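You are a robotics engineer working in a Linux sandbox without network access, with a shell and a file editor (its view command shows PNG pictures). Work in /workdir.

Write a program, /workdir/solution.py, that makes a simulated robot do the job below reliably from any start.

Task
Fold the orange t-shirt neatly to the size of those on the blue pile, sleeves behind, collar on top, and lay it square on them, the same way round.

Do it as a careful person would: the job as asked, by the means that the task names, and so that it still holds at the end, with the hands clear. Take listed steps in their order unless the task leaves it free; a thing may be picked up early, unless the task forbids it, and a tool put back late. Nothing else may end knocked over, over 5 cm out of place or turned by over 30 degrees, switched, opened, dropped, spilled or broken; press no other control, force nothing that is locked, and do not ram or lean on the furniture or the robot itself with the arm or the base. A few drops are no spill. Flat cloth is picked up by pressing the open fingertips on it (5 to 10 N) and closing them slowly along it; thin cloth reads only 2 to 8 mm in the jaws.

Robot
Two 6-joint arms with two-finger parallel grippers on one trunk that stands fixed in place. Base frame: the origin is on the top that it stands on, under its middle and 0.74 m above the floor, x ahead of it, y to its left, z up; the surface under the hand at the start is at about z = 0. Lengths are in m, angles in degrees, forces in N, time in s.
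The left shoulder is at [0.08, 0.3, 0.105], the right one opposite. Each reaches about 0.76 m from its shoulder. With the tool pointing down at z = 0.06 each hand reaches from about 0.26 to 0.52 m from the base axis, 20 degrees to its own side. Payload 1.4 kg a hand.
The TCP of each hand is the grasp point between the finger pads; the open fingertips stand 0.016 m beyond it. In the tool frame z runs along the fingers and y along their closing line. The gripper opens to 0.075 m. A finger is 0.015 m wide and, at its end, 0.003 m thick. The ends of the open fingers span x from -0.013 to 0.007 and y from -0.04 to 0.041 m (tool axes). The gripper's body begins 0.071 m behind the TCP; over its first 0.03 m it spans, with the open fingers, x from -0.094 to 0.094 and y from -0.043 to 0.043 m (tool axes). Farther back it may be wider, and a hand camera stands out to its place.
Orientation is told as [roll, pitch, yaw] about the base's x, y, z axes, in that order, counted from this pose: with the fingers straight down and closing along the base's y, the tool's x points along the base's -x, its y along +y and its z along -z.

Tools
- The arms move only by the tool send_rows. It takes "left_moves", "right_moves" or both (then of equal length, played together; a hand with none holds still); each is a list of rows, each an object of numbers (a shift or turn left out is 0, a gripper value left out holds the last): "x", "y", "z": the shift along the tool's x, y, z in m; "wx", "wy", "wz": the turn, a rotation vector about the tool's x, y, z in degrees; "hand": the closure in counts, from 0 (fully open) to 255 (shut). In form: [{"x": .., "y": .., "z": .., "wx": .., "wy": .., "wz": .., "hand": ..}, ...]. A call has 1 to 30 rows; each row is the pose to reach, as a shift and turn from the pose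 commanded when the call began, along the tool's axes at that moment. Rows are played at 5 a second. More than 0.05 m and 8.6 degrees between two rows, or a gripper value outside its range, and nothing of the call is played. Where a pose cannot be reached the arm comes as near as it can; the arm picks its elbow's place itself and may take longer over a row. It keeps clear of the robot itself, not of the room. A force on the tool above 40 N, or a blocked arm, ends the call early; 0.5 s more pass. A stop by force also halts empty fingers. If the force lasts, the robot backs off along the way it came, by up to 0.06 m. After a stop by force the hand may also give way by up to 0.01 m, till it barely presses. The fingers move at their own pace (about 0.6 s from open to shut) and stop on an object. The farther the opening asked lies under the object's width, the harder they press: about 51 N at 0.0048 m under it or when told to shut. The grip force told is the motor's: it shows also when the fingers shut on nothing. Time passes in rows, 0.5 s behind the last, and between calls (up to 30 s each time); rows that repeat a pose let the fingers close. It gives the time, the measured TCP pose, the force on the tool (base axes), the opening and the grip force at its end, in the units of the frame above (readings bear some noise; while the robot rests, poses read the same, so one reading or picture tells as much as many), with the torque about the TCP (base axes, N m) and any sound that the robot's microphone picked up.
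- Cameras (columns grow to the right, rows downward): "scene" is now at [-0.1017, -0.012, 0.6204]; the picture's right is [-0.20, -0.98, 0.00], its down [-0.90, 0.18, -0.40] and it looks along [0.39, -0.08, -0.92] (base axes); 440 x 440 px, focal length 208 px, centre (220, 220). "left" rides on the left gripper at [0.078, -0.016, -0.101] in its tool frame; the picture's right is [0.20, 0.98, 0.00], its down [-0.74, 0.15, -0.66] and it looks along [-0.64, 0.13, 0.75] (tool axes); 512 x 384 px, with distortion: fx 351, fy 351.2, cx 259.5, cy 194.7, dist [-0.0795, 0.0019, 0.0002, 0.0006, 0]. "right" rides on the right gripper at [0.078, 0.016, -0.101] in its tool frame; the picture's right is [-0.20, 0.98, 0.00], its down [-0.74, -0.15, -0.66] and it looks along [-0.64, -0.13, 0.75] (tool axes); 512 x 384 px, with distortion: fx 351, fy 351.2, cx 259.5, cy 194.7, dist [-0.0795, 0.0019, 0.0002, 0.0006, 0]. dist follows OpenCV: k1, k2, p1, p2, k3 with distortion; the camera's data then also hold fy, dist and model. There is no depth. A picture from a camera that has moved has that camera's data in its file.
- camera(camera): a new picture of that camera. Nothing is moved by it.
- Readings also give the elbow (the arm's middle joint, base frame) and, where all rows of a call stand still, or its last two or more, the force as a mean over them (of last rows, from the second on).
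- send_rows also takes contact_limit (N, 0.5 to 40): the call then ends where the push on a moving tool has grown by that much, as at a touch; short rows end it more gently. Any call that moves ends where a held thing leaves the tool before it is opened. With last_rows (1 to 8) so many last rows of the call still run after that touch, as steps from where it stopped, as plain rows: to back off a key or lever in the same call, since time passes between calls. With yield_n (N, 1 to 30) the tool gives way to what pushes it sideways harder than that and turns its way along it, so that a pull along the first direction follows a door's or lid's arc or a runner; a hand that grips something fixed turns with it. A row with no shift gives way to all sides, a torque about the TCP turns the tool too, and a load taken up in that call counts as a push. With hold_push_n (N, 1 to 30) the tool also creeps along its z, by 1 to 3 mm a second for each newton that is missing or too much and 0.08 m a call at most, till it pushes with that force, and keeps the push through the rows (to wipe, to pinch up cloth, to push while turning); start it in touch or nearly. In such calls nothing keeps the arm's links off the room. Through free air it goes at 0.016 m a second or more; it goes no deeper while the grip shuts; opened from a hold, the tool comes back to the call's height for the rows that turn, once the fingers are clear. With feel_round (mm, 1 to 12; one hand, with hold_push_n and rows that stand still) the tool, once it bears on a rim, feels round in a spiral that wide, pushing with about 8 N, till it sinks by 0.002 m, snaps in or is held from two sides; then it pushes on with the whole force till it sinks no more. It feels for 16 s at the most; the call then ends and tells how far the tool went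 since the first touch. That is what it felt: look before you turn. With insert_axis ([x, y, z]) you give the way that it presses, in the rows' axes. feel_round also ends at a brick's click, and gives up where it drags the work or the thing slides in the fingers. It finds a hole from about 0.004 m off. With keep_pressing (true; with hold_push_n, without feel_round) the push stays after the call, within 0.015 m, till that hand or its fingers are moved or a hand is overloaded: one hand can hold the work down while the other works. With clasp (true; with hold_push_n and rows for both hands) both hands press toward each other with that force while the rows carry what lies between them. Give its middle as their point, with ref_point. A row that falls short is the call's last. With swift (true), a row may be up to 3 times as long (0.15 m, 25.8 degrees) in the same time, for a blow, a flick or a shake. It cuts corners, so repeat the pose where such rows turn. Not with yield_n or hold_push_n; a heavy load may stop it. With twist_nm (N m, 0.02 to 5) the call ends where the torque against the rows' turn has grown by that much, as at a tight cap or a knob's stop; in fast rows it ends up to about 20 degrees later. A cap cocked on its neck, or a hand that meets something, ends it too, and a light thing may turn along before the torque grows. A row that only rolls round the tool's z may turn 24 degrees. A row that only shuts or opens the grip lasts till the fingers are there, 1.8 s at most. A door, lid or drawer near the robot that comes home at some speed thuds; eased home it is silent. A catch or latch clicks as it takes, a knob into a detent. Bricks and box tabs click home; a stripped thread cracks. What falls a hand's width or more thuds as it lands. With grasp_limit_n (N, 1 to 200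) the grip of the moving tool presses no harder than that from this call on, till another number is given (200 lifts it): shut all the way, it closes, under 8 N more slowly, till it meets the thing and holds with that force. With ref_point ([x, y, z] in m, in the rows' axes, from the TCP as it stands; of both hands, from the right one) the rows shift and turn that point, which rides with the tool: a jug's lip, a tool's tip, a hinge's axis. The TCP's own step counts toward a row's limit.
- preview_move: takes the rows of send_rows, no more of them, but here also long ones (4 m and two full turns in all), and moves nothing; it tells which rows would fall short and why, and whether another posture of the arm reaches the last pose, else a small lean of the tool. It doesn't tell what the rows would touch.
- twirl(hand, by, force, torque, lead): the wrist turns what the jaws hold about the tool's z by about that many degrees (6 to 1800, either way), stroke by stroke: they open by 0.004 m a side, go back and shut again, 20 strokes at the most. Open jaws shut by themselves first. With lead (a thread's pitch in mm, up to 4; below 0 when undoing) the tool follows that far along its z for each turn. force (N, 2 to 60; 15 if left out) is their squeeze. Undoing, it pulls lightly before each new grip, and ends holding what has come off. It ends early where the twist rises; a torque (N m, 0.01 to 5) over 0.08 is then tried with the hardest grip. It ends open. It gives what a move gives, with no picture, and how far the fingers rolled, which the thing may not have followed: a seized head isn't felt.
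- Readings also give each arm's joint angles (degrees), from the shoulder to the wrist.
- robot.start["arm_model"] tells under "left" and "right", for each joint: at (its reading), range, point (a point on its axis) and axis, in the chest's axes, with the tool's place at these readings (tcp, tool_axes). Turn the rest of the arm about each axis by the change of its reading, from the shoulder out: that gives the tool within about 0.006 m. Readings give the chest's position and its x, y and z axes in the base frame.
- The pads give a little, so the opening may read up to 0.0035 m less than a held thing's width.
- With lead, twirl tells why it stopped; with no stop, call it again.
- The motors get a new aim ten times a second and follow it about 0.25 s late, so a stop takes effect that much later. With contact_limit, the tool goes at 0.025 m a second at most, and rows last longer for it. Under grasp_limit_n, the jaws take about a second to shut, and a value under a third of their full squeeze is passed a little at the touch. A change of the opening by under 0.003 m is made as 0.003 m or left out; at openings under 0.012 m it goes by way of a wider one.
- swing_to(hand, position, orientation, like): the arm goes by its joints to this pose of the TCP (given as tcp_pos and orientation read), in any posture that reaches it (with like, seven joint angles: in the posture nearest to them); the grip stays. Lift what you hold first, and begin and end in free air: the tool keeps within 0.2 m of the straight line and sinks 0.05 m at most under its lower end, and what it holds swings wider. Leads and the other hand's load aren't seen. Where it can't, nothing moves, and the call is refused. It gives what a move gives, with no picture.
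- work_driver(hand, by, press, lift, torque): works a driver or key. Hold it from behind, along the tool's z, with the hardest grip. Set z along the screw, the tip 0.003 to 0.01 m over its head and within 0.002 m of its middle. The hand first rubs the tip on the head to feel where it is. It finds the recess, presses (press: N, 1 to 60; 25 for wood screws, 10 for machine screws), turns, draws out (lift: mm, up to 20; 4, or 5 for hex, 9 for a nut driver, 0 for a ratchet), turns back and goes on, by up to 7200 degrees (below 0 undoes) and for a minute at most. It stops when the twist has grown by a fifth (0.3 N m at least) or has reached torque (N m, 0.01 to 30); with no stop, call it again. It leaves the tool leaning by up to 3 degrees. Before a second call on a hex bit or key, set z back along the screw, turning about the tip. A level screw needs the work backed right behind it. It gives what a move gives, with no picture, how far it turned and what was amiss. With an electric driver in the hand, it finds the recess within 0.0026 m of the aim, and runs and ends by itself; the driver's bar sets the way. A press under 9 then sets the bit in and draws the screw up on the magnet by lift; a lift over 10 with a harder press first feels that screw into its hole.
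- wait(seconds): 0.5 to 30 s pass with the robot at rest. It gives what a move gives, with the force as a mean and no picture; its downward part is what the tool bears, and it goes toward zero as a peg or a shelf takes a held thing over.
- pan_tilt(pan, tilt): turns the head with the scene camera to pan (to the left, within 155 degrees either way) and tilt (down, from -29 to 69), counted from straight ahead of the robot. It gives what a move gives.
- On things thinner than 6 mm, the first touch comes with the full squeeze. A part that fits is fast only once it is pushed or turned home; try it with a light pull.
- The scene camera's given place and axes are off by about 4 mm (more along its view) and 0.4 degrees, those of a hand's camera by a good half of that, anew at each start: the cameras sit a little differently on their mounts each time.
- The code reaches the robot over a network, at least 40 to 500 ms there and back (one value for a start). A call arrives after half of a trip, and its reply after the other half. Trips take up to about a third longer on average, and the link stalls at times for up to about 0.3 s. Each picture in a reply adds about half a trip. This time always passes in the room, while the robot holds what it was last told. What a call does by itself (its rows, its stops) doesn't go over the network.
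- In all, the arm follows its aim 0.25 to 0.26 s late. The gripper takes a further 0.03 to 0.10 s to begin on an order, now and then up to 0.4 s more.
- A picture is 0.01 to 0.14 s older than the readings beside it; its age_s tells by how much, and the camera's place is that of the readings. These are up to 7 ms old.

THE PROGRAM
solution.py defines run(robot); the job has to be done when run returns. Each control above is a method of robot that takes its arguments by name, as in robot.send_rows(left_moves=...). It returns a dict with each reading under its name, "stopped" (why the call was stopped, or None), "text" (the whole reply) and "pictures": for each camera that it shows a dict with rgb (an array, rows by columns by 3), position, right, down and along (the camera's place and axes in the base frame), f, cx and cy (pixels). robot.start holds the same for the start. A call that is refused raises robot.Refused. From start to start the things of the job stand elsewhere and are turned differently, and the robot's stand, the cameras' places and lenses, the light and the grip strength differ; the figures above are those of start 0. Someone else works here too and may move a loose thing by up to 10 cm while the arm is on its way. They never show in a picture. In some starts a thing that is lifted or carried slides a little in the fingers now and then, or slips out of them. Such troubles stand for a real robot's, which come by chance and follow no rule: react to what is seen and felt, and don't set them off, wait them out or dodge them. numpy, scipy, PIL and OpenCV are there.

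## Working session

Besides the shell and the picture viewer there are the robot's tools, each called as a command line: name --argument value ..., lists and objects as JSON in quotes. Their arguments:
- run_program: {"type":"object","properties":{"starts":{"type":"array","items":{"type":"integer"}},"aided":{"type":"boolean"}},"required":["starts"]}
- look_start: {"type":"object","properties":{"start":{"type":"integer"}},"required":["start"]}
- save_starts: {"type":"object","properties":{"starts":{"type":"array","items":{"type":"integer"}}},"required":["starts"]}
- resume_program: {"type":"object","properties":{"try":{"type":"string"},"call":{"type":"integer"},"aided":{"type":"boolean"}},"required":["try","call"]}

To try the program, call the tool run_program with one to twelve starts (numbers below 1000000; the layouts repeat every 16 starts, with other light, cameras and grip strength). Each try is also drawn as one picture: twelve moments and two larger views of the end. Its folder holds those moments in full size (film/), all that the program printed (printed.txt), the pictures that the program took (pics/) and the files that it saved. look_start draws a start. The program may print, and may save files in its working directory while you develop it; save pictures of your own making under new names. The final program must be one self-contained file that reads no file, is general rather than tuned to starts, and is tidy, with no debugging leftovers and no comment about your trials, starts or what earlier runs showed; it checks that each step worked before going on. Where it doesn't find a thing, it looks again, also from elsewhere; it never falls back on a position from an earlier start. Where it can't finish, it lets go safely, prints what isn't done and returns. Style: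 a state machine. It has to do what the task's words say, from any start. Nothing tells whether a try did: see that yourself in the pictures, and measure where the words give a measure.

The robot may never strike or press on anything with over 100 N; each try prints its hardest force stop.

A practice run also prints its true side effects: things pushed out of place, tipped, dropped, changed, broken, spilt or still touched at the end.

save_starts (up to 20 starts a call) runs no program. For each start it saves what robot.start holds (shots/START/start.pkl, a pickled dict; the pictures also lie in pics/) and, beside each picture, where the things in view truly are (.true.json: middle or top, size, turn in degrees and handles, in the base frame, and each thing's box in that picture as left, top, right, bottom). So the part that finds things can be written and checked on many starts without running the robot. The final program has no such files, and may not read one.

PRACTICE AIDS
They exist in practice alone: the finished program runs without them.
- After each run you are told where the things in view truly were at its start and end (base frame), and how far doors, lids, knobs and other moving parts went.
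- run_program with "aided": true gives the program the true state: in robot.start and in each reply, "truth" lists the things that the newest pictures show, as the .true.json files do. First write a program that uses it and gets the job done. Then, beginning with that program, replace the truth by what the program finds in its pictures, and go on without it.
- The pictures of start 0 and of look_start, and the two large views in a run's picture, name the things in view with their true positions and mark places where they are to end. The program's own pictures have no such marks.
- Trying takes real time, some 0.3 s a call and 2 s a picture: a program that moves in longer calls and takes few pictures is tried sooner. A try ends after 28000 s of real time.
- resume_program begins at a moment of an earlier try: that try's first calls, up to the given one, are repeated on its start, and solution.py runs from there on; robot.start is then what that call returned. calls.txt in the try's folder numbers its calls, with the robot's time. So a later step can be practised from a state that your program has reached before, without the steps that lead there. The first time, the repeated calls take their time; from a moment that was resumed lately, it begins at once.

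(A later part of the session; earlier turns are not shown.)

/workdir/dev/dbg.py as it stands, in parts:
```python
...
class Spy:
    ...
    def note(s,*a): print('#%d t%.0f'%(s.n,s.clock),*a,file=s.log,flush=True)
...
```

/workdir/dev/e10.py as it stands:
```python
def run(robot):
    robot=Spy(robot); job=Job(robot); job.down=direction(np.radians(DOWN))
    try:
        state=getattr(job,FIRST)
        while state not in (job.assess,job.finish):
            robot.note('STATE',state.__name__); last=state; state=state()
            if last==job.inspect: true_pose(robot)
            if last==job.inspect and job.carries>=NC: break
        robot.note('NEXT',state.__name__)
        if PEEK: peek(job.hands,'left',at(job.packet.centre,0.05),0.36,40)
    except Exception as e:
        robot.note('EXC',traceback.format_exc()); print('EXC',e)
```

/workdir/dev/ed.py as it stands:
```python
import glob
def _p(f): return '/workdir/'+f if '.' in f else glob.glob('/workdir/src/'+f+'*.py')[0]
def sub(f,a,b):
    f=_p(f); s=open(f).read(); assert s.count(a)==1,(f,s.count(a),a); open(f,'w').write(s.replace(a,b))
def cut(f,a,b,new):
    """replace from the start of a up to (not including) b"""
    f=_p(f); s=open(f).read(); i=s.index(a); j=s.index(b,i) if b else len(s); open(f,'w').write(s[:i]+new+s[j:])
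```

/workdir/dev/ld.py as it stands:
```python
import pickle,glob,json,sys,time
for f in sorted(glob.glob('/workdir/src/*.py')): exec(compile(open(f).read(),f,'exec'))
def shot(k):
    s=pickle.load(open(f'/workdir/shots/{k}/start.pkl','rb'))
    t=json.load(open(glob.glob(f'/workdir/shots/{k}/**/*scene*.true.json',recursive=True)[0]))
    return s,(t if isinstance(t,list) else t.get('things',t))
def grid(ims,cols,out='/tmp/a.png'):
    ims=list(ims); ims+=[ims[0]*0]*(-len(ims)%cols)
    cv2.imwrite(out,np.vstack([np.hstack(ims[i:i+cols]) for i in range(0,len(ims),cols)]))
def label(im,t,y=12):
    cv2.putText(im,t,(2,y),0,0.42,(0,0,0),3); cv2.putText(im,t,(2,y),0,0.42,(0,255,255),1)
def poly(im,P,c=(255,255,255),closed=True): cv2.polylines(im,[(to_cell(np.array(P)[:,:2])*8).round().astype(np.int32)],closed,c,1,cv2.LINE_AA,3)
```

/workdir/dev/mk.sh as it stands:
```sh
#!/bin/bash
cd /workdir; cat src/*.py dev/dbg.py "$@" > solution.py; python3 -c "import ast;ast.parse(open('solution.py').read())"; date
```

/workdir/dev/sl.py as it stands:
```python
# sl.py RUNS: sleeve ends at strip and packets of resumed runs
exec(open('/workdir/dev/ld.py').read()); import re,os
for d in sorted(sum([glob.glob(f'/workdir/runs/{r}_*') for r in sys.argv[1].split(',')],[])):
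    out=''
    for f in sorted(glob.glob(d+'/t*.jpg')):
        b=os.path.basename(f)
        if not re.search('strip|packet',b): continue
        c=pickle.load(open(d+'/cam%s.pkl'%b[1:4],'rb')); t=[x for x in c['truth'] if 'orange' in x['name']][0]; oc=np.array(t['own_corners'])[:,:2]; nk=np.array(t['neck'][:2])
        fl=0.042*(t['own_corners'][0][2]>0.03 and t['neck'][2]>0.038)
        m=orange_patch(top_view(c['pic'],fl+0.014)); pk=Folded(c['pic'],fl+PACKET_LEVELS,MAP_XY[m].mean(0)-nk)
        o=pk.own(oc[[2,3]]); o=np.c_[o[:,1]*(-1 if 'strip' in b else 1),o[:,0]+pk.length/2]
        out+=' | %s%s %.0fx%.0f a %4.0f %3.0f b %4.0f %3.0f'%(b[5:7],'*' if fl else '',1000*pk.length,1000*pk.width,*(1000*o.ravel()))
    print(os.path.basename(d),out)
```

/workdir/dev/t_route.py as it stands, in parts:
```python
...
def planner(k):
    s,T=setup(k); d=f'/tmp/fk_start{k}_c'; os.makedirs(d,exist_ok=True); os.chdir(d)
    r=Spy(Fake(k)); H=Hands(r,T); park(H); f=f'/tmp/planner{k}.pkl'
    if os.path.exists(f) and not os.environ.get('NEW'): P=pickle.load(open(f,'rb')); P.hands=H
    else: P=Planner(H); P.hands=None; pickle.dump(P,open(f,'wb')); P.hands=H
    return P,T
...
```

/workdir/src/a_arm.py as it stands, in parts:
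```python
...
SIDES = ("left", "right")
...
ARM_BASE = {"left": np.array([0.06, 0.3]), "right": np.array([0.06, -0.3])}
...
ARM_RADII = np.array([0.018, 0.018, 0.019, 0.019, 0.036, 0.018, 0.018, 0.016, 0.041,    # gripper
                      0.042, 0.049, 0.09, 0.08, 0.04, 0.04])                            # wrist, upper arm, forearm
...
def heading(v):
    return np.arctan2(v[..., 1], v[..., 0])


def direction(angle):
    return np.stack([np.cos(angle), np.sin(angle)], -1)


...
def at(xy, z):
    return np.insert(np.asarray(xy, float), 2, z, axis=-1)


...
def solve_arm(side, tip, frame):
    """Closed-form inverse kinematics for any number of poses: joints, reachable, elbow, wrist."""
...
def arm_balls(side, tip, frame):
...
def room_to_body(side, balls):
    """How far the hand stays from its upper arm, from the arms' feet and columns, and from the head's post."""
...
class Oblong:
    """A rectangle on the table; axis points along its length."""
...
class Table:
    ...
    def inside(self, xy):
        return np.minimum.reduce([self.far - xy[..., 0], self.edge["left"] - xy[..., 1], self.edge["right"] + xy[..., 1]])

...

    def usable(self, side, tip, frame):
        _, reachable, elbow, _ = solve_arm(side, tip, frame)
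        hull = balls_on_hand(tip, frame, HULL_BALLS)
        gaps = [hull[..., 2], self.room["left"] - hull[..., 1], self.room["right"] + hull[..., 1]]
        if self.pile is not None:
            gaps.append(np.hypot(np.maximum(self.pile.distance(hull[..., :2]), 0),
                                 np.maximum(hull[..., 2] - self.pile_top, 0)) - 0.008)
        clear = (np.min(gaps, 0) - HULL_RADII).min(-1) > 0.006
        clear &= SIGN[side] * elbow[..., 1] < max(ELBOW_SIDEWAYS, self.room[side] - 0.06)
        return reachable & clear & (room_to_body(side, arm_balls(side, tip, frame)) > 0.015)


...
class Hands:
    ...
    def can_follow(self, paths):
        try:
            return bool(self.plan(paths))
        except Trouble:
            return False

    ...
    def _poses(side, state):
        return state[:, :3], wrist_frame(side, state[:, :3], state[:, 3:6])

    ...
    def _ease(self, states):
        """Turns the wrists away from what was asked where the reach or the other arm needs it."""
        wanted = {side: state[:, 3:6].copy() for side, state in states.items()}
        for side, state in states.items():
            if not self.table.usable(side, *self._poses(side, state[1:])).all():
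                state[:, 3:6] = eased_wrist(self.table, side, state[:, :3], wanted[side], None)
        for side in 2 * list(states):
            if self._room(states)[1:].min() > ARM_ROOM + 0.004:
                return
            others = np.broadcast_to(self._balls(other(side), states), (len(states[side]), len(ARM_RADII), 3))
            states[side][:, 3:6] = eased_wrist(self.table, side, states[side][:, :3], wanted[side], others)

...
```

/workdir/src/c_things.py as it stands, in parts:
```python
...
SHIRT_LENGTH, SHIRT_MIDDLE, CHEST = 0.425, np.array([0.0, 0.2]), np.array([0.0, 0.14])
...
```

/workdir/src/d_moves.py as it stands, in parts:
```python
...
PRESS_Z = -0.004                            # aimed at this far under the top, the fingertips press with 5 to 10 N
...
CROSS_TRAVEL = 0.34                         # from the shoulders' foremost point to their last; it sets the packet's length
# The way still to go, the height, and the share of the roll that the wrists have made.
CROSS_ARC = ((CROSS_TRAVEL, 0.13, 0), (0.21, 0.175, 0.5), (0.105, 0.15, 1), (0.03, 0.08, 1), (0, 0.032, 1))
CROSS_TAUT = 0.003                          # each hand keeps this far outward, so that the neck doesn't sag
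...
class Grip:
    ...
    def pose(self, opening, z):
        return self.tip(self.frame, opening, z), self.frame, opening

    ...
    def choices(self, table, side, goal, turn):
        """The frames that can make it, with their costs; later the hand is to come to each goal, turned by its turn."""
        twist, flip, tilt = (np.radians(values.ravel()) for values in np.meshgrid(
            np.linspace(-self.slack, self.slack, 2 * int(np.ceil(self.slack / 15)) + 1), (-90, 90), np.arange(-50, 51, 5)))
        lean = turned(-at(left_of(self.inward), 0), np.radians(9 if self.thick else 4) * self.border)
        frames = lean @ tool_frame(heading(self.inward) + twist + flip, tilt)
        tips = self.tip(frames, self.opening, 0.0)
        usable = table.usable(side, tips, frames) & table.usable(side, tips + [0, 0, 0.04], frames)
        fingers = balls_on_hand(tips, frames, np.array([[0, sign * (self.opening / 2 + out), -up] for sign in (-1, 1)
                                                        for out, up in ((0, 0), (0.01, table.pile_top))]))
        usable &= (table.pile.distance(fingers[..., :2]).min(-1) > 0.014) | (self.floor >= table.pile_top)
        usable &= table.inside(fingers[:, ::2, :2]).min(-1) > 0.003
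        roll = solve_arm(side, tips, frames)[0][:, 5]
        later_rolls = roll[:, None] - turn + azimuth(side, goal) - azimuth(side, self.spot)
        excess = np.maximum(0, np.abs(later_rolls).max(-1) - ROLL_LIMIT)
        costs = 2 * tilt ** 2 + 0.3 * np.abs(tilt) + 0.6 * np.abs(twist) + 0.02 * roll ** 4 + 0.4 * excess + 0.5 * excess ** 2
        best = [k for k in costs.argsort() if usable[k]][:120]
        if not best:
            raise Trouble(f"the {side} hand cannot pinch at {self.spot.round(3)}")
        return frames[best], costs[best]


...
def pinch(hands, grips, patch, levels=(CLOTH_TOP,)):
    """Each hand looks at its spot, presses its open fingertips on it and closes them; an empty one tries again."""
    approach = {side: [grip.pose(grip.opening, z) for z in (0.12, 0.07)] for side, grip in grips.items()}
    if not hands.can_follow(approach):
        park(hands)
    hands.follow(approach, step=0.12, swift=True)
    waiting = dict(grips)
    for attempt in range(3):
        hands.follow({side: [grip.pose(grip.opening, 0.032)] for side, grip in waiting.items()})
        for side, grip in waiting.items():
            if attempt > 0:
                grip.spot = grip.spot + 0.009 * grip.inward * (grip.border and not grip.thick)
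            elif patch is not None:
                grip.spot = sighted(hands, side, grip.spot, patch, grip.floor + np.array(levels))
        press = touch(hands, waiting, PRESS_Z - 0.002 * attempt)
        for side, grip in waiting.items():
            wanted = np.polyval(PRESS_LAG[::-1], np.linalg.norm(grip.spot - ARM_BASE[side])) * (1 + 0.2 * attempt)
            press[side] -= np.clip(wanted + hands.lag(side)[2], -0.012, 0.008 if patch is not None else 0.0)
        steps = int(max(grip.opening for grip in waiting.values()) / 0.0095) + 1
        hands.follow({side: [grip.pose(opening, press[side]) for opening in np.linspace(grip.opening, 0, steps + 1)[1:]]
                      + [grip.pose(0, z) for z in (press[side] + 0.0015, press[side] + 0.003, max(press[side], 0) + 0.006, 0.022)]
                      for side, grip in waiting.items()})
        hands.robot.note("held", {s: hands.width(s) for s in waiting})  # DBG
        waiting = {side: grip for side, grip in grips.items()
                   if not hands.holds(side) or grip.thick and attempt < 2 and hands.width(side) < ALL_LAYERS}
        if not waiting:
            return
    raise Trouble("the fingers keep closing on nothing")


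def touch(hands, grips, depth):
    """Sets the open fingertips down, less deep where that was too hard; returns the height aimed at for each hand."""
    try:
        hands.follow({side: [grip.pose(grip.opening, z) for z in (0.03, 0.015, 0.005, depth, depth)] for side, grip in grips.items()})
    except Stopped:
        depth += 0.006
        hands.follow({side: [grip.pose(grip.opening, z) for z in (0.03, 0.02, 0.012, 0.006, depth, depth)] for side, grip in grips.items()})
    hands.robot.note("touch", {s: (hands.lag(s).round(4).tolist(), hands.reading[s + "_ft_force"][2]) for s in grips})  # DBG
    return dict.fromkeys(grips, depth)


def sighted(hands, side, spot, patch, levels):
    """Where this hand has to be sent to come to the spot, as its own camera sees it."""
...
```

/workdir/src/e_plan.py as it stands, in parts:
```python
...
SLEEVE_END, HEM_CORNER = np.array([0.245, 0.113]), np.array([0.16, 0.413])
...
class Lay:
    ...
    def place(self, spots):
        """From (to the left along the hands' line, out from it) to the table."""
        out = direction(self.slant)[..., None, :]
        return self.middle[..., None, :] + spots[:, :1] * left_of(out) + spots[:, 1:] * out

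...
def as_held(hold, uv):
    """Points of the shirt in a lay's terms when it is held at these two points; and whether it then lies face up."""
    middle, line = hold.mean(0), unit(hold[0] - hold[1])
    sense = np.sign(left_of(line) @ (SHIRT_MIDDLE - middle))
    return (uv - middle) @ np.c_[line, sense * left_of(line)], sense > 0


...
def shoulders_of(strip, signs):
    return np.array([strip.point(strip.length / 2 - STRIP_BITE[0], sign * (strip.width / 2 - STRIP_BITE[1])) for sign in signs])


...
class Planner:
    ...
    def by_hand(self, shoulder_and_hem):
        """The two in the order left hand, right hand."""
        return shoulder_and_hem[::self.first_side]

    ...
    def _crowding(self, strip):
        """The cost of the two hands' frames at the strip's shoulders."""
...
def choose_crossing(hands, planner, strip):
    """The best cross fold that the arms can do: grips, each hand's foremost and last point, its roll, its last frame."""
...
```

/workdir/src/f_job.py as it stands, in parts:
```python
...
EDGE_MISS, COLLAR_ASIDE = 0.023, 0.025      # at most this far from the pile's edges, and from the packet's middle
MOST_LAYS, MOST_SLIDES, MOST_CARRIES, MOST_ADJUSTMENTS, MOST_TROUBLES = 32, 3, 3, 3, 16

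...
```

View /tmp/a.png

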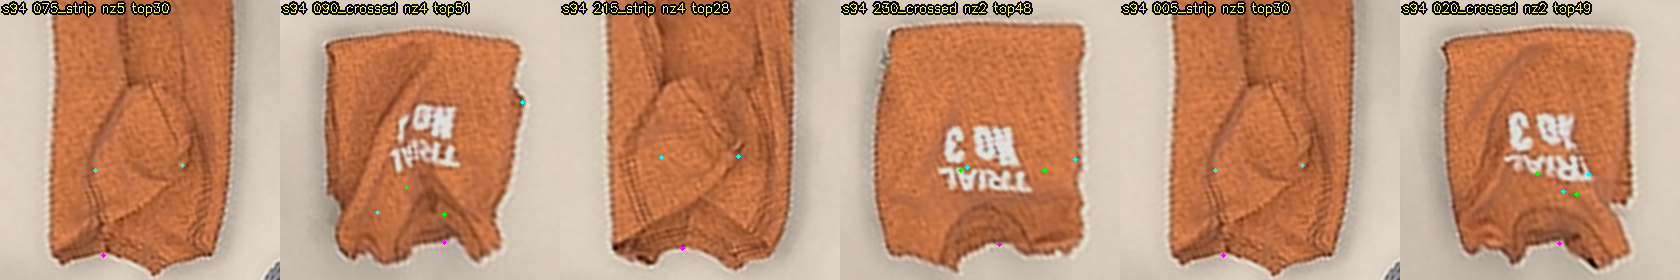

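```bash
cd /workdir; cat > /tmp/p.py <<'E'
DOWN=-60; FIRST='fold_across'; PEEK=False; NC=0
CROSS_ARC = ((CROSS_TRAVEL, 0.13, 0), (0.21, 0.175, 0), (0.105, 0.15, 0), (0.04, 0.09, 0), (0.012, 0.05, 1), (0, 0.032, 1))
E
dev/mk.sh dev/e8.py dev/e10.py /tmp/p.py
```

```text
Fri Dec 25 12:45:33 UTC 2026
```

resume_program --try "098_start94" --call 75 --aided true

```text
start 94: the program ran to its end; ended at 198 s after 21 calls; force stops 0; side effects: none; picture: runs/100_start94/film.png
truly, at the start (base frame, m): orange t-shirt middle [0.212, -0.058, 0.028], its own corners (two of the hem, then the upper outer ends) [[0.147, -0.048, 0.002], [0.186, -0.131, 0.002], [0.22, -0.154, 0.001], [0.158, 0.018, 0.001]], the middle of its top edge [0.313, -0.066, 0.002], 20% lying open; folded blue t-shirt middle [0.263, 0.251, 0.031], turned -84.0 degrees; folded blue t-shirt middle [0.275, 0.26, 0.01], turned -86.0 degrees
truly, at the end (base frame, m): orange t-shirt middle [0.262, -0.092, 0.014], its own corners (two of the hem, then the upper outer ends) [[0.33, -0.123, 0.009], [0.277, -0.132, 0.012], [0.305, -0.124, 0.023], [0.353, -0.069, 0.023]], the middle of its top edge [0.343, -0.176, 0.002], 29% lying open; folded blue t-shirt middle [0.263, 0.251, 0.031], turned -84.0 degrees; folded blue t-shirt middle [0.275, 0.26, 0.01], turned -86.0 degrees
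```

```bash
cd /workdir; python3 dev/sl.py 099,100; grep -v "^  " runs/100_start94/log.txt | grep "crossing\|no way\|PACKET\|TRUE\|COLLAR" | cut -c1-200; python3 dev/cx.py 099,100 'crossed' 360 94
```

```text
099_start94  | st 417x172 a  -47  89 b   40  94 | pa 221x178 a  -26  62 b  -50  79
100_start94  | st 416x173 a  -46  89 b   41  94 | pa 229x182 a  -24  78 b  -94  99
#5 t148 crossing cost 0.6 advance 0.16 room 0.037 (-1, 1) tilts [30, 6, 41, 6] rolls [59, -74] q6 [-32, 34, -113, 53]
#21 t197 PACKET 0.229 x 0.182 fill 0.97 over 0.017 print True miss 0.513 off [0.031 0.355] turn -64
#21 t197 COLLAR 0.020
#21 t197 TRUE mid [0.04  0.346] turn -63 size 0.203 x 0.170 neck [-0.035  0.433] top 0.058 pile [0.263, 0.251] -84.0
```

View /tmp/a.png

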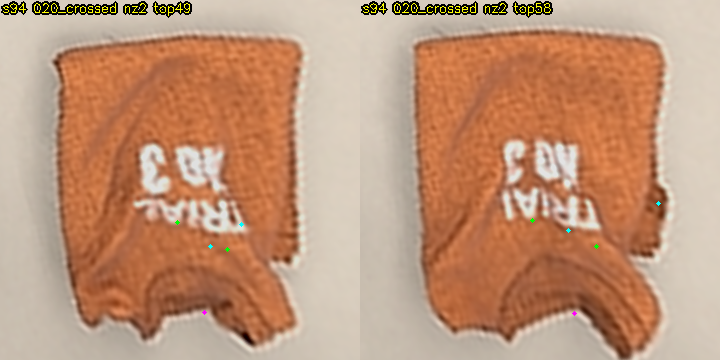

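```bash
cd /workdir; cat > /tmp/p.py <<'E'
DOWN=-60; FIRST='fold_across'; PEEK=False; NC=0
CROSS_ARC = ((CROSS_TRAVEL, 0.13, 0), (0.21, 0.175, 0), (0.105, 0.15, 0.4), (0.03, 0.08, 1), (0, 0.032, 1))
CROSS_ROLL=np.radians(48)
E
dev/mk.sh dev/e8.py dev/e10.py /tmp/p.py
```

```text
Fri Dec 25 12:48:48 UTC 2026
```

resume_program --try "098_start94" --call 75 --aided true

```text
start 94: the program ran to its end; ended at 177 s after 13 calls; force stops 0; side effects: none; picture: runs/101_start94/film.png
truly, at the start (base frame, m): orange t-shirt middle [0.212, -0.058, 0.028], its own corners (two of the hem, then the upper outer ends) [[0.147, -0.048, 0.002], [0.186, -0.131, 0.002], [0.22, -0.154, 0.001], [0.158, 0.018, 0.001]], the middle of its top edge [0.313, -0.066, 0.002], 20% lying open; folded blue t-shirt middle [0.263, 0.251, 0.031], turned -84.0 degrees; folded blue t-shirt middle [0.275, 0.26, 0.01], turned -86.0 degrees
truly, at the end (base frame, m): orange t-shirt middle [0.27, -0.119, 0.007], its own corners (two of the hem, then the upper outer ends) [[0.416, -0.298, 0.01], [0.363, -0.299, 0.015], [0.257, -0.009, 0.013], [0.184, -0.057, 0.02]], the middle of its top edge [0.207, 0.06, 0.005], 51% lying open; folded blue t-shirt middle [0.263, 0.251, 0.031], turned -84.0 degrees; folded blue t-shirt middle [0.275, 0.26, 0.01], turned -86.0 degrees
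EXC the arms would come too near each other
```

```bash
cd /workdir; python3 dev/sl.py 099,100,101; grep -v "^  " runs/101_start94/log.txt | grep "crossing\|no way\|PACKET\|TRUE\|COLLAR" | cut -c1-200; python3 dev/cx.py 099,100,101 'crossed' 360 94; ls runs/101_start94/film
```

```text
099_start94  | st 417x172 a  -47  89 b   40  94 | pa 221x178 a  -26  62 b  -50  79
100_start94  | st 416x173 a  -46  89 b   41  94 | pa 229x182 a  -24  78 b  -94  99
101_start94  | st 416x173 a  -46  89 b   41  94
#5 t148 crossing cost 0.6 advance 0.16 room 0.027 (-1, 1) tilts [25, 6, 37, 6] rolls [47, -47] q6 [-38, 30, -99, 30]
00_144s.png
01_144s.png
02_144s.png
03_144s.png
04_144s.png
05_148s.png
06_148s.png
07_172s.png
08_172s.png
09_172s.png
10_177s.png
11_177s.png
```

View /tmp/a.png

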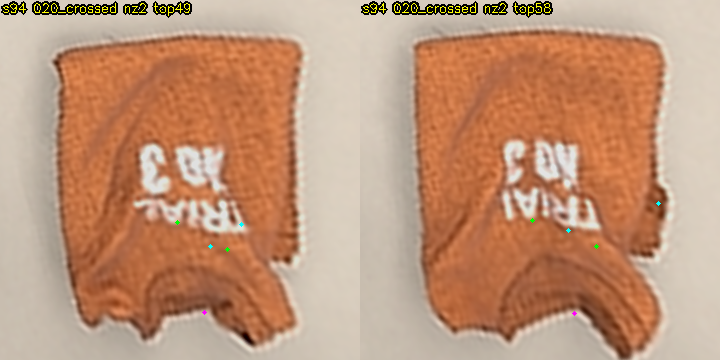

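```bash
cd /workdir; cat runs/101_start94/log.txt | cut -c1-220 | tail -28
```

```text
  8 camera t171.5 w31 right oc [[0.416, -0.298, 0.01], [0.363, -0.299, 0.015], [0.257, -0.009, 0.013], [0.184, -0.057, 0.02]] neck [0.207, 0.06, 0.005] open 0.51 top 0.03
#8 t172 shift right [ 0.004 -0.004] fit 0.99 lag [-0.0014  0.0002 -0.0014] tilt 6
  9 send_rows t173.2 w32 L [0.3542, -0.1069, 0.0908] F[10.1, -6.5, -0.5] w0.0203 g0 R [0.2254, -0.1842, 0.0985] F[-3.1, -3.0, -4.6] w0.0195 g0 n=1
  10 send_rows t174.8 w33 L [0.2545, 0.0648, 0.0833] F[-1.3, 0.8, 0.4] w0.0424 g0 R [0.1192, -0.0122, 0.0862] F[0.9, -1.1, 2.0] w0.0416 g0 n=4
  11 send_rows t176.0 w33 L [0.2578, 0.0644, 0.0438] F[-6.4, 3.0, 0.1] w0.0424 g0 R [0.1206, -0.0125, 0.0482] F[0.6, 5.3, 2.0] w0.0416 g0 n=2
  12 camera t176.0 w34 left oc [[0.416, -0.298, 0.01], [0.363, -0.299, 0.015], [0.257, -0.009, 0.013], [0.184, -0.057, 0.02]] neck [0.207, 0.06, 0.005] open 0.51 top 0.03
#12 t176 shift left [0.    0.006] fit 0.97 lag [0.0011 0.0001 0.0012] tilt 25
  13 camera t176.0 w34 right oc [[0.416, -0.298, 0.01], [0.363, -0.299, 0.015], [0.257, -0.009, 0.013], [0.184, -0.057, 0.02]] neck [0.207, 0.06, 0.005] open 0.51 top 0.03
#13 t176 shift right [-0.008  0.   ] fit 0.97 lag [ 0.0004 -0.0007 -0.0018] tilt 6
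#13 t176 EXC Traceback (most recent call last):
  File "solution.py", line 1858, in run
    robot.note('STATE',state.__name__); last=state; state=state()
                                                          ~~~~~^^
  File "solution.py", line 1655, in fold_across
    pinch(self.hands, grips, strip.patch)
    ~~~~~^^^^^^^^^^^^^^^^^^^^^^^^^^^^^^^^
  File "solution.py", line 853, in pinch
    press = touch(hands, waiting, PRESS_Z - 0.002 * attempt)
  File "solution.py", line 872, in touch
    hands.follow({side: [grip.pose(grip.opening, z) for z in (0.03, 0.015, 0.005, depth, depth)] for side, grip in grips.items()})
    ~~~~~~~~~~~~^^^^^^^^^^^^^^^^^^^^^^^^^^^^^^^^^^^^^^^^^^^^^^^^^^^^^^^^^^^^^^^^^^^^^^^^^^^^^^^^^^^^^^^^^^^^^^^^^^^^^^^^^^^^^^^^^^
  File "solution.py", line 359, in follow
    self.play(self.plan(paths, step, swift), swift)
              ~~~~~~~~~^^^^^^^^^^^^^^^^^^^^
  File "solution.py", line 290, in plan
    raise Trouble("the arms would come too near each other")
<run_path>.Trouble: the arms would come too near each other
```

```bash
cd /workdir; cat > /tmp/ed4.py <<'E'
exec(open('/workdir/dev/ed.py').read())
sub('d_moves',"""        best = [k for k in costs.argsort() if usable[k]][:120]""","""        costs += 50 * np.maximum(0, 0.035 - room_to_body(side, arm_balls(side, tips, frames)))
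        best = [k for k in costs.argsort() if usable[k]][:120]""")
E
python3 /tmp/ed4.py; cat > /tmp/fl.py <<'E'
import os; os.environ['NEW']='1'
exec(open('/workdir/dev/t_route.py').read().split('def one')[0])
def one(k):
    P,T=planner(k); lay=P.fold_lay; m,n=lay.place(as_held(P.fold_hold,np.array([[0,SHIRT_LENGTH/2],[0,0]]))[0]); S=Oblong(m,n-m,SHIRT_LENGTH,0.176); sh=shoulders_of(S,(1,-1))
    sec=lay.place(as_held(P.fold_hold,np.array([SLEEVE_END,HEM_CORNER])*[-P.first_side,1])[0])
    print(k,'strip',m.round(3),np.degrees(heading(n-m)).round(),'post %.3f'%np.linalg.norm(sh-[0.024,0],axis=1).min(),'inside',T.inside(sec).round(3),'r',[np.linalg.norm(s-ARM_BASE[h]).round(2) for s,h in zip(P.by_hand(sec),SIDES)],'crowd %.1f'%P._crowding(S),flush=True)
import multiprocessing as mp
with mp.Pool(2) as p: p.map(one,range(16),1)
E
(python3 /tmp/fl.py > /tmp/fl.txt 2>&1 &) ; dev/mk.sh dev/e8.py dev/e10.py /tmp/p.py
```

```text
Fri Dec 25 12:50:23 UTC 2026
```

resume_program --try "098_start94" --call 75 --aided true

```text
start 94: the program ran to its end; ended at 186 s after 13 calls; force stops 0; side effects: none; picture: runs/102_start94/film.png
truly, at the start (base frame, m): orange t-shirt middle [0.212, -0.058, 0.028], its own corners (two of the hem, then the upper outer ends) [[0.147, -0.048, 0.002], [0.186, -0.131, 0.002], [0.22, -0.154, 0.001], [0.158, 0.018, 0.001]], the middle of its top edge [0.313, -0.066, 0.002], 20% lying open; folded blue t-shirt middle [0.263, 0.251, 0.031], turned -84.0 degrees; folded blue t-shirt middle [0.275, 0.26, 0.01], turned -86.0 degrees
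truly, at the end (base frame, m): orange t-shirt middle [0.27, -0.119, 0.007], its own corners (two of the hem, then the upper outer ends) [[0.416, -0.298, 0.01], [0.363, -0.299, 0.015], [0.257, -0.009, 0.013], [0.184, -0.057, 0.02]], the middle of its top edge [0.207, 0.06, 0.005], 51% lying open; folded blue t-shirt middle [0.263, 0.251, 0.031], turned -84.0 degrees; folded blue t-shirt middle [0.275, 0.26, 0.01], turned -86.0 degrees
EXC the arms would come too near each other
```

```bash
cd /workdir; python3 dev/sl.py 099,100,102; grep -v "^  " runs/102_start94/log.txt | grep "crossing\|no way\|PACKET\|TRUE\|COLLAR" | cut -c1-200; python3 dev/cx.py 099,100,102 'crossed' 360 94; sort -n /tmp/fl.txt
```

```text
099_start94  | st 417x172 a  -47  89 b   40  94 | pa 221x178 a  -26  62 b  -50  79
100_start94  | st 416x173 a  -46  89 b   41  94 | pa 229x182 a  -24  78 b  -94  99
102_start94  | st 416x173 a  -46  89 b   41  94
#5 t148 no way 0.6 0.16 1 the arms would come too near each other
#5 t148 no way 0.6 0.19 1 the arms would come too near each other
#5 t148 crossing cost 0.9 advance 0.22 room 0.029 (-1, 1) tilts [30, 3, 26, 3] rolls [42, -48] q6 [-14, 37, -94, 46]
0 strip [ 0.321 -0.141] 118.0 post 0.160 inside [0.211 0.143] r [np.float64(0.49), np.float64(0.5)] crowd 0.8
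1 strip [0.306 0.186] -118.0 post 0.160 inside [0.098 0.03 ] r [np.float64(0.48), np.float64(0.5)] crowd 1.0
2 strip [0.306 0.171] -118.0 post 0.154 inside [0.158 0.09 ] r [np.float64(0.48), np.float64(0.49)] crowd 0.9
3 strip [0.291 0.216] -118.0 post 0.163 inside [0.115 0.047] r [np.float64(0.47), np.float64(0.51)] crowd 1.2
4 strip [ 0.321 -0.111] 118.0 post 0.158 inside [0.211 0.143] r [np.float64(0.48), np.float64(0.5)] crowd 0.8
5 strip [0.298 0.153] -111.0 post 0.153 inside [0.074 0.043] r [np.float64(0.46), np.float64(0.51)] crowd 0.9
```

View /tmp/a.png

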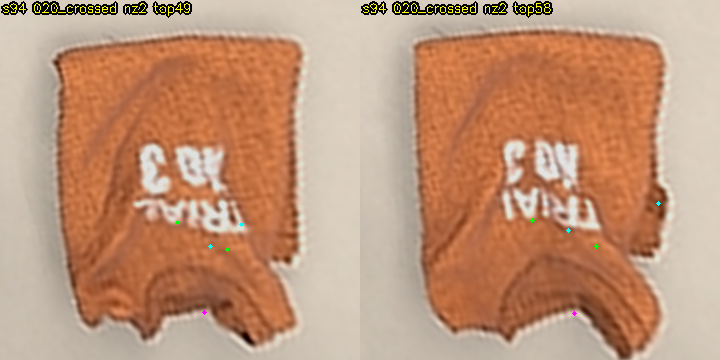

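```bash
cd /workdir; grep -v "^  " runs/102_start94/log.txt | tail -22 | head -8 | cut -c1-200; cat > /tmp/rp.py <<'E'
exec(open('/workdir/dev/t_route.py').read().split('def one')[0])
P,T=planner(14); H=P.hands
CROSS_ROLL=np.radians(48)
S=Oblong([0.282,-0.138],direction(np.radians(120)),0.426,0.179)
grips,ends,rolls,frames=choose_crossing(H,P,S)
for sh in ([[0,0],[0,0]],[[0,0.006],[-0.008,0]],[[0,0.006],[-0.012,0.004]]):
    for z in (0.032,0.015,-0.004):
        b={};u={}
        for (s,g),d in zip(grips.items(),sh):
            tip,fr,_=g.pose(g.opening,z); tip=tip+at(d,0); b[s]=arm_balls(s,tip,fr); u[s]=(bool(T.usable(s,tip,fr)),round(float(room_to_body(s,b[s])),3),np.degrees(solve_arm(s,tip,fr)[0]).round())
        gaps=np.linalg.norm(b['left'][:,None]-b['right'],axis=-1)-ARM_RADII[:,None]-ARM_RADII
        print(sh,z,gaps.min().round(3),np.unravel_index(gaps.argmin(),gaps.shape),u)
E
python3 /tmp/rp.py; sort -n /tmp/fl.txt
```

```text
#0 t0 STATE fold_across
#5 t148 pile [0.259 0.251] 6.0 0.23360595811157037 0.1906754569038347 0.7 {'left': np.float64(0.46599999999999997), 'right': np.float64(0.40800000000000003)} {'left': np.float64(0.576), 'right': np.fl
#5 t148 STRIP [ 0.282 -0.138] 120.0 0.426 x 0.179 fill 0.99 over 0.014
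#5 t148 no way 0.6 0.16 1 the arms would come too near each other
#5 t148 no way 0.6 0.19 1 the arms would come too near each other
#5 t148 crossing cost 0.9 advance 0.22 room 0.029 (-1, 1) tilts [30, 3, 26, 3] rolls [42, -48] q6 [-14, 37, -94, 46]
#7 t181 shift left [0.002 0.004] fit 0.97 lag [-0.0003  0.0015 -0.0016] tilt 26
#8 t181 shift right [-0.002  0.   ] fit 0.98 lag [-0.0005 -0.0014 -0.0012] tilt 4
[[0, 0], [0, 0]] 0.032 0.043 (np.int64(7), np.int64(4)) {'left': (True, 0.159, array([-34.,  29.,  95.,  71., -20., -42.])), 'right': (True, 0.025, array([ 79.,   9., 112.,  52.,  -8.,  30.]))}
[[0, 0], [0, 0]] 0.015 0.043 (np.int64(7), np.int64(4)) {'left': (True, 0.163, array([-34.,  31.,  96.,  68., -20., -42.])), 'right': (True, 0.019, array([ 79.,  10., 115.,  48.,  -8.,  30.]))}
[[0, 0], [0, 0]] -0.004 0.043 (np.int64(7), np.int64(4)) {'left': (True, 0.165, array([-34.,  33.,  98.,  64., -20., -42.])), 'right': (False, 0.015, array([ 79.,  12., 117.,  44.,  -8.,  30.]))}
[[0, 0.006], [-0.008, 0]] 0.032 0.05 (np.int64(7), np.int64(2)) {'left': (True, 0.157, array([-33.,  29.,  95.,  71., -20., -41.])), 'right': (True, 0.018, array([ 80.,   9., 112.,  52.,  -9.,  31.]))}
[[0, 0.006], [-0.008, 0]] 0.015 0.05 (np.int64(7), np.int64(2)) {'left': (True, 0.161, array([-33.,  30.,  97.,  68., -20., -41.])), 'right': (False, 0.011, array([ 80.,  10., 115.,  49.,  -9.,  31.]))}
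[[0, 0.006], [-0.008, 0]] -0.004 0.05 (np.int64(7), np.int64(2)) {'left': (False, 0.162, array([-33.,  32.,  99.,  64., -20., -41.])), 'right': (False, 0.007, array([ 80.,  12., 118.,  44.,  -9.,  31.]))}
[[0, 0.006], [-0.012, 0.004]] 0.032 0.05 (np.int64(7), np.int64(2)) {'left': (True, 0.157, array([-33.,  29.,  95.,  71., -20., -41.])), 'right': (True, 0.015, array([ 81.,  10., 112.,  53.,  -9.,  32.]))}
[[0, 0.006], [-0.012, 0.004]] 0.015 0.05 (np.int64(7), np.int64(2)) {'left': (True, 0.161, array([-33.,  30.,  97.,  68., -20., -41.])), 'right': (False, 0.008, array([ 81.,  11., 114.,  49.,  -9.,  32.]))}
[[0, 0.006], [-0.012, 0.004]] -0.004 0.05 (np.int64(7), np.int64(2)) {'left': (False, 0.162, array([-33.,  32.,  99.,  64., -20., -41.])), 'right': (False, 0.004, array([ 81.,  12., 117.,  45.,  -9.,  32.]))}
0 strip [ 0.321 -0.141] 118.0 post 0.160 inside [0.211 0.143] r [np.float64(0.49), np.float64(0.5)] crowd 0.8
1 strip [0.306 0.186] -118.0 post 0.160 inside [0.098 0.03 ] r [np.float64(0.48), np.float64(0.5)] crowd 1.0
2 strip [0.306 0.171] -118.0 post 0.154 inside [0.158 0.09 ] r [np.float64(0.48), np.float64(0.49)] crowd 0.9
3 strip [0.291 0.216] -118.0 post 0.163 inside [0.115 0.047] r [np.float64(0.47), np.float64(0.51)] crowd 1.2
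4 strip [ 0.321 -0.111] 118.0 post 0.158 inside [0.211 0.143] r [np.float64(0.48), np.float64(0.5)] crowd 0.8
5 strip [0.298 0.153] -111.0 post 0.153 inside [0.074 0.043] r [np.float64(0.46), np.float64(0.51)] crowd 0.9
6 strip [0.298 0.138] -111.0 post 0.151 inside [0.08  0.049] r [np.float64(0.46), np.float64(0.5)] crowd 0.9
7 strip [0.29  0.106] -104.0 post 0.164 inside [0.072 0.08 ] r [np.float64(0.44), np.float64(0.51)] crowd 0.8
```

```bash
cd /workdir; cat > /tmp/ed5.py <<'E'
exec(open('/workdir/dev/ed.py').read())
sub('d_moves',"""        for side, grip in waiting.items():
            if attempt > 0:
                grip.spot = grip.spot + 0.009 * grip.inward * (grip.border and not grip.thick)
            elif patch is not None:
                grip.spot = sighted(hands, side, grip.spot, patch, grip.floor + np.array(levels))
""","""        if attempt > 0:
            shift_grips(hands, waiting, [grip.spot + 0.009 * grip.inward * (grip.border and not grip.thick) for grip in waiting.values()])
        elif patch is not None:
            shift_grips(hands, grips, [sighted(hands, side, grip.spot, patch, grip.floor + np.array(levels)) for side, grip in grips.items()])
""")
sub('d_moves',"""def touch(hands, grips, depth):""","""def shift_grips(hands, grips, spots):
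    \"\"\"Moves the grips to these spots, or as far toward them as the arms have room for.\"\"\"
    planned = np.array([grip.spot for grip in grips.values()])
    for share in (1, 0.6, 0.3, 0):
        for grip, spot in zip(grips.values(), planned + share * (spots - planned)):
            grip.spot = spot
        if hands.can_follow({side: [grip.pose(grip.opening, 0.015), grip.pose(grip.opening, 2 * PRESS_Z), grip.pose(0, 2 * PRESS_Z)]
                             for side, grip in grips.items()}):
            if share < 1: hands.robot.note("SHIFT SHARE", share)  # DBG
            return


def touch(hands, grips, depth):""")
sub('d_moves',"CROSS_ARC = ((CROSS_TRAVEL, 0.13, 0), (0.21, 0.175, 0.5), (0.105, 0.15, 1), (0.03, 0.08, 1), (0, 0.032, 1))","CROSS_ARC = ((CROSS_TRAVEL, 0.13, 0), (0.21, 0.175, 0), (0.105, 0.15, 0.2), (0.03, 0.08, 1), (0, 0.032, 1))")
sub('f_job',"= 32, 3, 3, 3, 16","= 50, 3, 3, 3, 24")
E
python3 /tmp/ed5.py; sort -n /tmp/fl.txt | tail -8;  dev/mk.sh dev/e8.py dev/e10.py /tmp/p.py
```

```text
6 strip [0.298 0.138] -111.0 post 0.151 inside [0.08  0.049] r [np.float64(0.46), np.float64(0.5)] crowd 0.9
7 strip [0.29  0.106] -104.0 post 0.164 inside [0.072 0.08 ] r [np.float64(0.44), np.float64(0.51)] crowd 0.8
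8 strip [0.294 0.24 ] -97.0 post 0.200 inside [0.044 0.07 ] r [np.float64(0.43), np.float64(0.62)] crowd 0.8
9 strip [0.275 0.211] -104.0 post 0.158 inside [0.035 0.043] r [np.float64(0.42), np.float64(0.55)] crowd 1.1
10 strip [0.26  0.196] -104.0 post 0.139 inside [0.032 0.04 ] r [np.float64(0.41), np.float64(0.53)] crowd 1.1
11 strip [ 0.291 -0.051] 118.0 post 0.143 inside [0.211 0.173] r [np.float64(0.43), np.float64(0.49)] crowd 1.5
12 strip [ 0.321 -0.111] 118.0 post 0.158 inside [0.211 0.143] r [np.float64(0.48), np.float64(0.5)] crowd 0.8
13 strip [0.26  0.106] -104.0 post 0.135 inside [-0.014 -0.006] r [np.float64(0.41), np.float64(0.48)] crowd 1.1
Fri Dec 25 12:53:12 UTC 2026
```

resume_program --try "098_start94" --call 75 --aided true

```text
start 94: the program ran to its end; ended at 186 s after 13 calls; force stops 0; side effects: none; picture: runs/103_start94/film.png
truly, at the start (base frame, m): orange t-shirt middle [0.212, -0.058, 0.028], its own corners (two of the hem, then the upper outer ends) [[0.147, -0.048, 0.002], [0.186, -0.131, 0.002], [0.22, -0.154, 0.001], [0.158, 0.018, 0.001]], the middle of its top edge [0.313, -0.066, 0.002], 20% lying open; folded blue t-shirt middle [0.263, 0.251, 0.031], turned -84.0 degrees; folded blue t-shirt middle [0.275, 0.26, 0.01], turned -86.0 degrees
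truly, at the end (base frame, m): orange t-shirt middle [0.27, -0.119, 0.007], its own corners (two of the hem, then the upper outer ends) [[0.416, -0.298, 0.01], [0.363, -0.299, 0.015], [0.257, -0.009, 0.013], [0.184, -0.057, 0.02]], the middle of its top edge [0.207, 0.06, 0.005], 51% lying open; folded blue t-shirt middle [0.263, 0.251, 0.031], turned -84.0 degrees; folded blue t-shirt middle [0.275, 0.26, 0.01], turned -86.0 degrees
EXC the arms would come too near each other
```

```bash
cd /workdir; python3 dev/sl.py 099,100,103; grep -v "^  " runs/103_start94/log.txt | grep "crossing\|no way\|PACKET\|TRUE\|COLLAR\|SHIFT" | cut -c1-200; python3 dev/cx.py 099,100,103 'crossed' 360 94; sort -n /tmp/fl.txt | tail -8
```

```text
099_start94  | st 417x172 a  -47  89 b   40  94 | pa 221x178 a  -26  62 b  -50  79
100_start94  | st 416x173 a  -46  89 b   41  94 | pa 229x182 a  -24  78 b  -94  99
103_start94  | st 416x173 a  -46  89 b   41  94
#5 t148 no way 0.6 0.16 1 the arms would come too near each other
#5 t148 no way 0.6 0.19 1 the arms would come too near each other
#5 t148 crossing cost 0.9 advance 0.22 room 0.029 (-1, 1) tilts [30, 3, 26, 3] rolls [42, -48] q6 [-14, 37, -94, 46]
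#13 t185 SHIFT SHARE 0.6
8 strip [0.294 0.24 ] -97.0 post 0.200 inside [0.044 0.07 ] r [np.float64(0.43), np.float64(0.62)] crowd 0.8
9 strip [0.275 0.211] -104.0 post 0.158 inside [0.035 0.043] r [np.float64(0.42), np.float64(0.55)] crowd 1.1
10 strip [0.26  0.196] -104.0 post 0.139 inside [0.032 0.04 ] r [np.float64(0.41), np.float64(0.53)] crowd 1.1
11 strip [ 0.291 -0.051] 118.0 post 0.143 inside [0.211 0.173] r [np.float64(0.43), np.float64(0.49)] crowd 1.5
12 strip [ 0.321 -0.111] 118.0 post 0.158 inside [0.211 0.143] r [np.float64(0.48), np.float64(0.5)] crowd 0.8
13 strip [0.26  0.106] -104.0 post 0.135 inside [-0.014 -0.006] r [np.float64(0.41), np.float64(0.48)] crowd 1.1
14 strip [ 0.321 -0.111] 118.0 post 0.158 inside [0.211 0.143] r [np.float64(0.48), np.float64(0.5)] crowd 1.0
15 strip [0.283 0.183] -111.0 post 0.146 inside [0.059 0.028] r [np.float64(0.45), np.float64(0.51)] crowd 1.0
```

View /tmp/a.png

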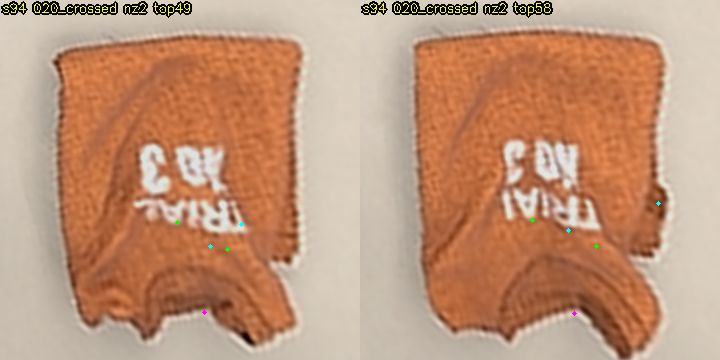

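```bash
cd /workdir; cat > /tmp/ed6.py <<'E'
exec(open('/workdir/dev/ed.py').read())
sub('a_arm',"""    def usable(self, side, tip, frame):
""","""    def usable(self, side, tip, frame, margin=1.0):
""")
sub('a_arm',".min(-1) > 0.006\n",".min(-1) > 0.006 * margin\n")
sub('a_arm',"arm_balls(side, tip, frame)) > 0.015)","arm_balls(side, tip, frame)) > 0.015 * margin)")
sub('a_arm',"if not self.table.usable(side, *self._poses(side, state[1:])).all():","if not self.table.usable(side, *self._poses(side, state[1:]), margin=0.3).all():")
E
python3 /tmp/ed6.py; dev/mk.sh dev/e8.py dev/e10.py /tmp/p.py
```

```text
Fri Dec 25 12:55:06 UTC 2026
```

resume_program --try "098_start94" --call 75 --aided true

```text
start 94: the program ran to its end; ended at 214 s after 21 calls; force stops 0; side effects: none; picture: runs/104_start94/film.png
truly, at the start (base frame, m): orange t-shirt middle [0.212, -0.058, 0.028], its own corners (two of the hem, then the upper outer ends) [[0.147, -0.048, 0.002], [0.186, -0.131, 0.002], [0.22, -0.154, 0.001], [0.158, 0.018, 0.001]], the middle of its top edge [0.313, -0.066, 0.002], 20% lying open; folded blue t-shirt middle [0.263, 0.251, 0.031], turned -84.0 degrees; folded blue t-shirt middle [0.275, 0.26, 0.01], turned -86.0 degrees
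truly, at the end (base frame, m): orange t-shirt middle [0.226, -0.033, 0.014], its own corners (two of the hem, then the upper outer ends) [[0.283, -0.085, 0.009], [0.23, -0.083, 0.01], [0.281, -0.07, 0.012], [0.311, 0.026, 0.004]], the middle of its top edge [0.311, -0.098, 0.009], 28% lying open; folded blue t-shirt middle [0.263, 0.251, 0.031], turned -84.0 degrees; folded blue t-shirt middle [0.275, 0.26, 0.01], turned -86.0 degrees
```

```bash
cd /workdir; python3 dev/sl.py 099,100,104; grep "crossing\|no way\|PACKET\|TRUE\|COLLAR\|SHIFT\||" runs/104_start94/log.txt | cut -c1-300; python3 dev/cx.py 099,100,104 'crossed' 360 94
```

```text
099_start94  | st 417x172 a  -47  89 b   40  94 | pa 221x178 a  -26  62 b  -50  79
100_start94  | st 416x173 a  -46  89 b   41  94 | pa 229x182 a  -24  78 b  -94  99
104_start94  | st 416x173 a  -46  89 b   41  94 | pa 220x186 a  -25  56 b -106 115
#5 t148 no way 0.6 0.16 1 the arms would come too near each other
#5 t148 no way 0.6 0.19 1 the arms would come too near each other
#5 t148 crossing cost 0.9 advance 0.22 room 0.029 (-1, 1) tilts [30, 3, 26, 3] rolls [42, -48] q6 [-14, 37, -94, 46]
#21 t213 PACKET 0.220 x 0.186 fill 0.96 over 0.009 print True miss 0.431 off [0.06  0.288] turn -59
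#21 t213 COLLAR 0.030
#21 t213 TRUE mid [0.065 0.285] turn -62 size 0.201 x 0.162 neck [-0.011  0.352] top 0.068 pile [0.263, 0.251] -84.0
```

View /tmp/a.png

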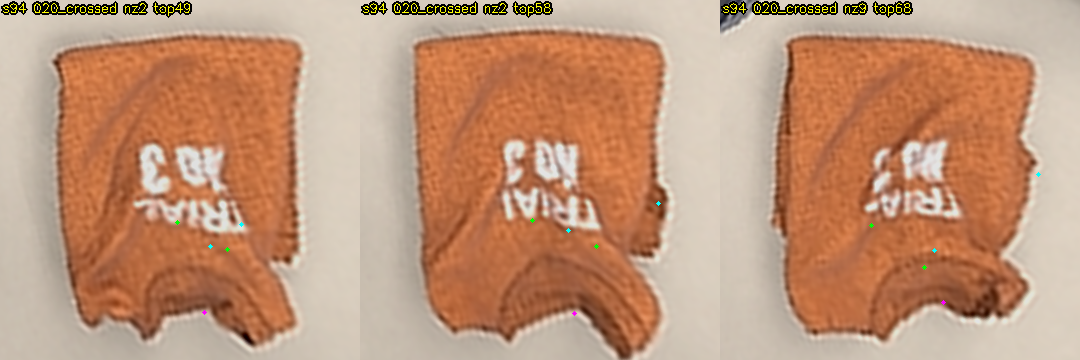

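```bash
cd /workdir; cat dev/hz.py; ls runs/104_start94/*.pkl; python3 - <<'E'
import pickle,cv2,numpy as np
ims=[np.ascontiguousarray(pickle.load(open(f'/workdir/runs/104_start94/cam{n:03d}.pkl','rb'))['pic']['rgb'][...,::-1]) for n in (12,13)]
cv2.imwrite('/tmp/b.png',np.hstack(ims))
E
python3 dev/sheet.py 098 'fold_|second|strip' 560 94
```

```text
# hz.py S run:start:call ... : the raw scene picture round the shirt, as a top view at 1 mm
exec(open('/workdir/dev/ld.py').read())
import os; R=float(os.environ.get("R",0.29)); S=int(sys.argv[1]); ims=[]
for a in sys.argv[2:]:
    r,s,*ns=a.split(':')
    for n in ns:
        c=pickle.load(open(f'/workdir/runs/{r}_start{s}/cam{int(n):03d}.pkl','rb')); p=c['pic']; t=[x for x in c['truth'] or [] if 'orange' in x['name']]
        ctr=MAP_XY[orange_patch(top_view(p,0.006))].mean(0); g=np.linspace(R,-R,S); XY=ctr+g[:,None,None]*[1,0]+g[None,:,None]*[0,1]
        px=project(p,np.dstack([XY,np.full((S,S),0.006)]))-0.5; im=cv2.remap(np.ascontiguousarray(p['rgb'][...,::-1]),px.astype(np.float32),None,cv2.INTER_LANCZOS4)
        if t:
            for q,col in zip(t[0]['own_corners']+[t[0]['neck']],[(0,255,0)]*2+[(255,255,0)]*2+[(255,0,255)]): cv2.circle(im,tuple(int(v) for v in (R-(np.array(q[:2])-ctr)[::-1])/(2*R)*S),2,col,-1)
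        label(im,f's{s} {n} '+(' '.join('%.0f'%(1000*q[2]) for q in t[0]['own_corners'][:2]) if t else '')); ims.append(im)
grid(ims,min(len(ims),1780//S))
runs/104_start94/cam005.pkl
runs/104_start94/cam007.pkl
runs/104_start94/cam008.pkl
runs/104_start94/cam012.pkl
runs/104_start94/cam013.pkl
runs/104_start94/cam020.pkl
runs/104_start94/cam021.pkl
```

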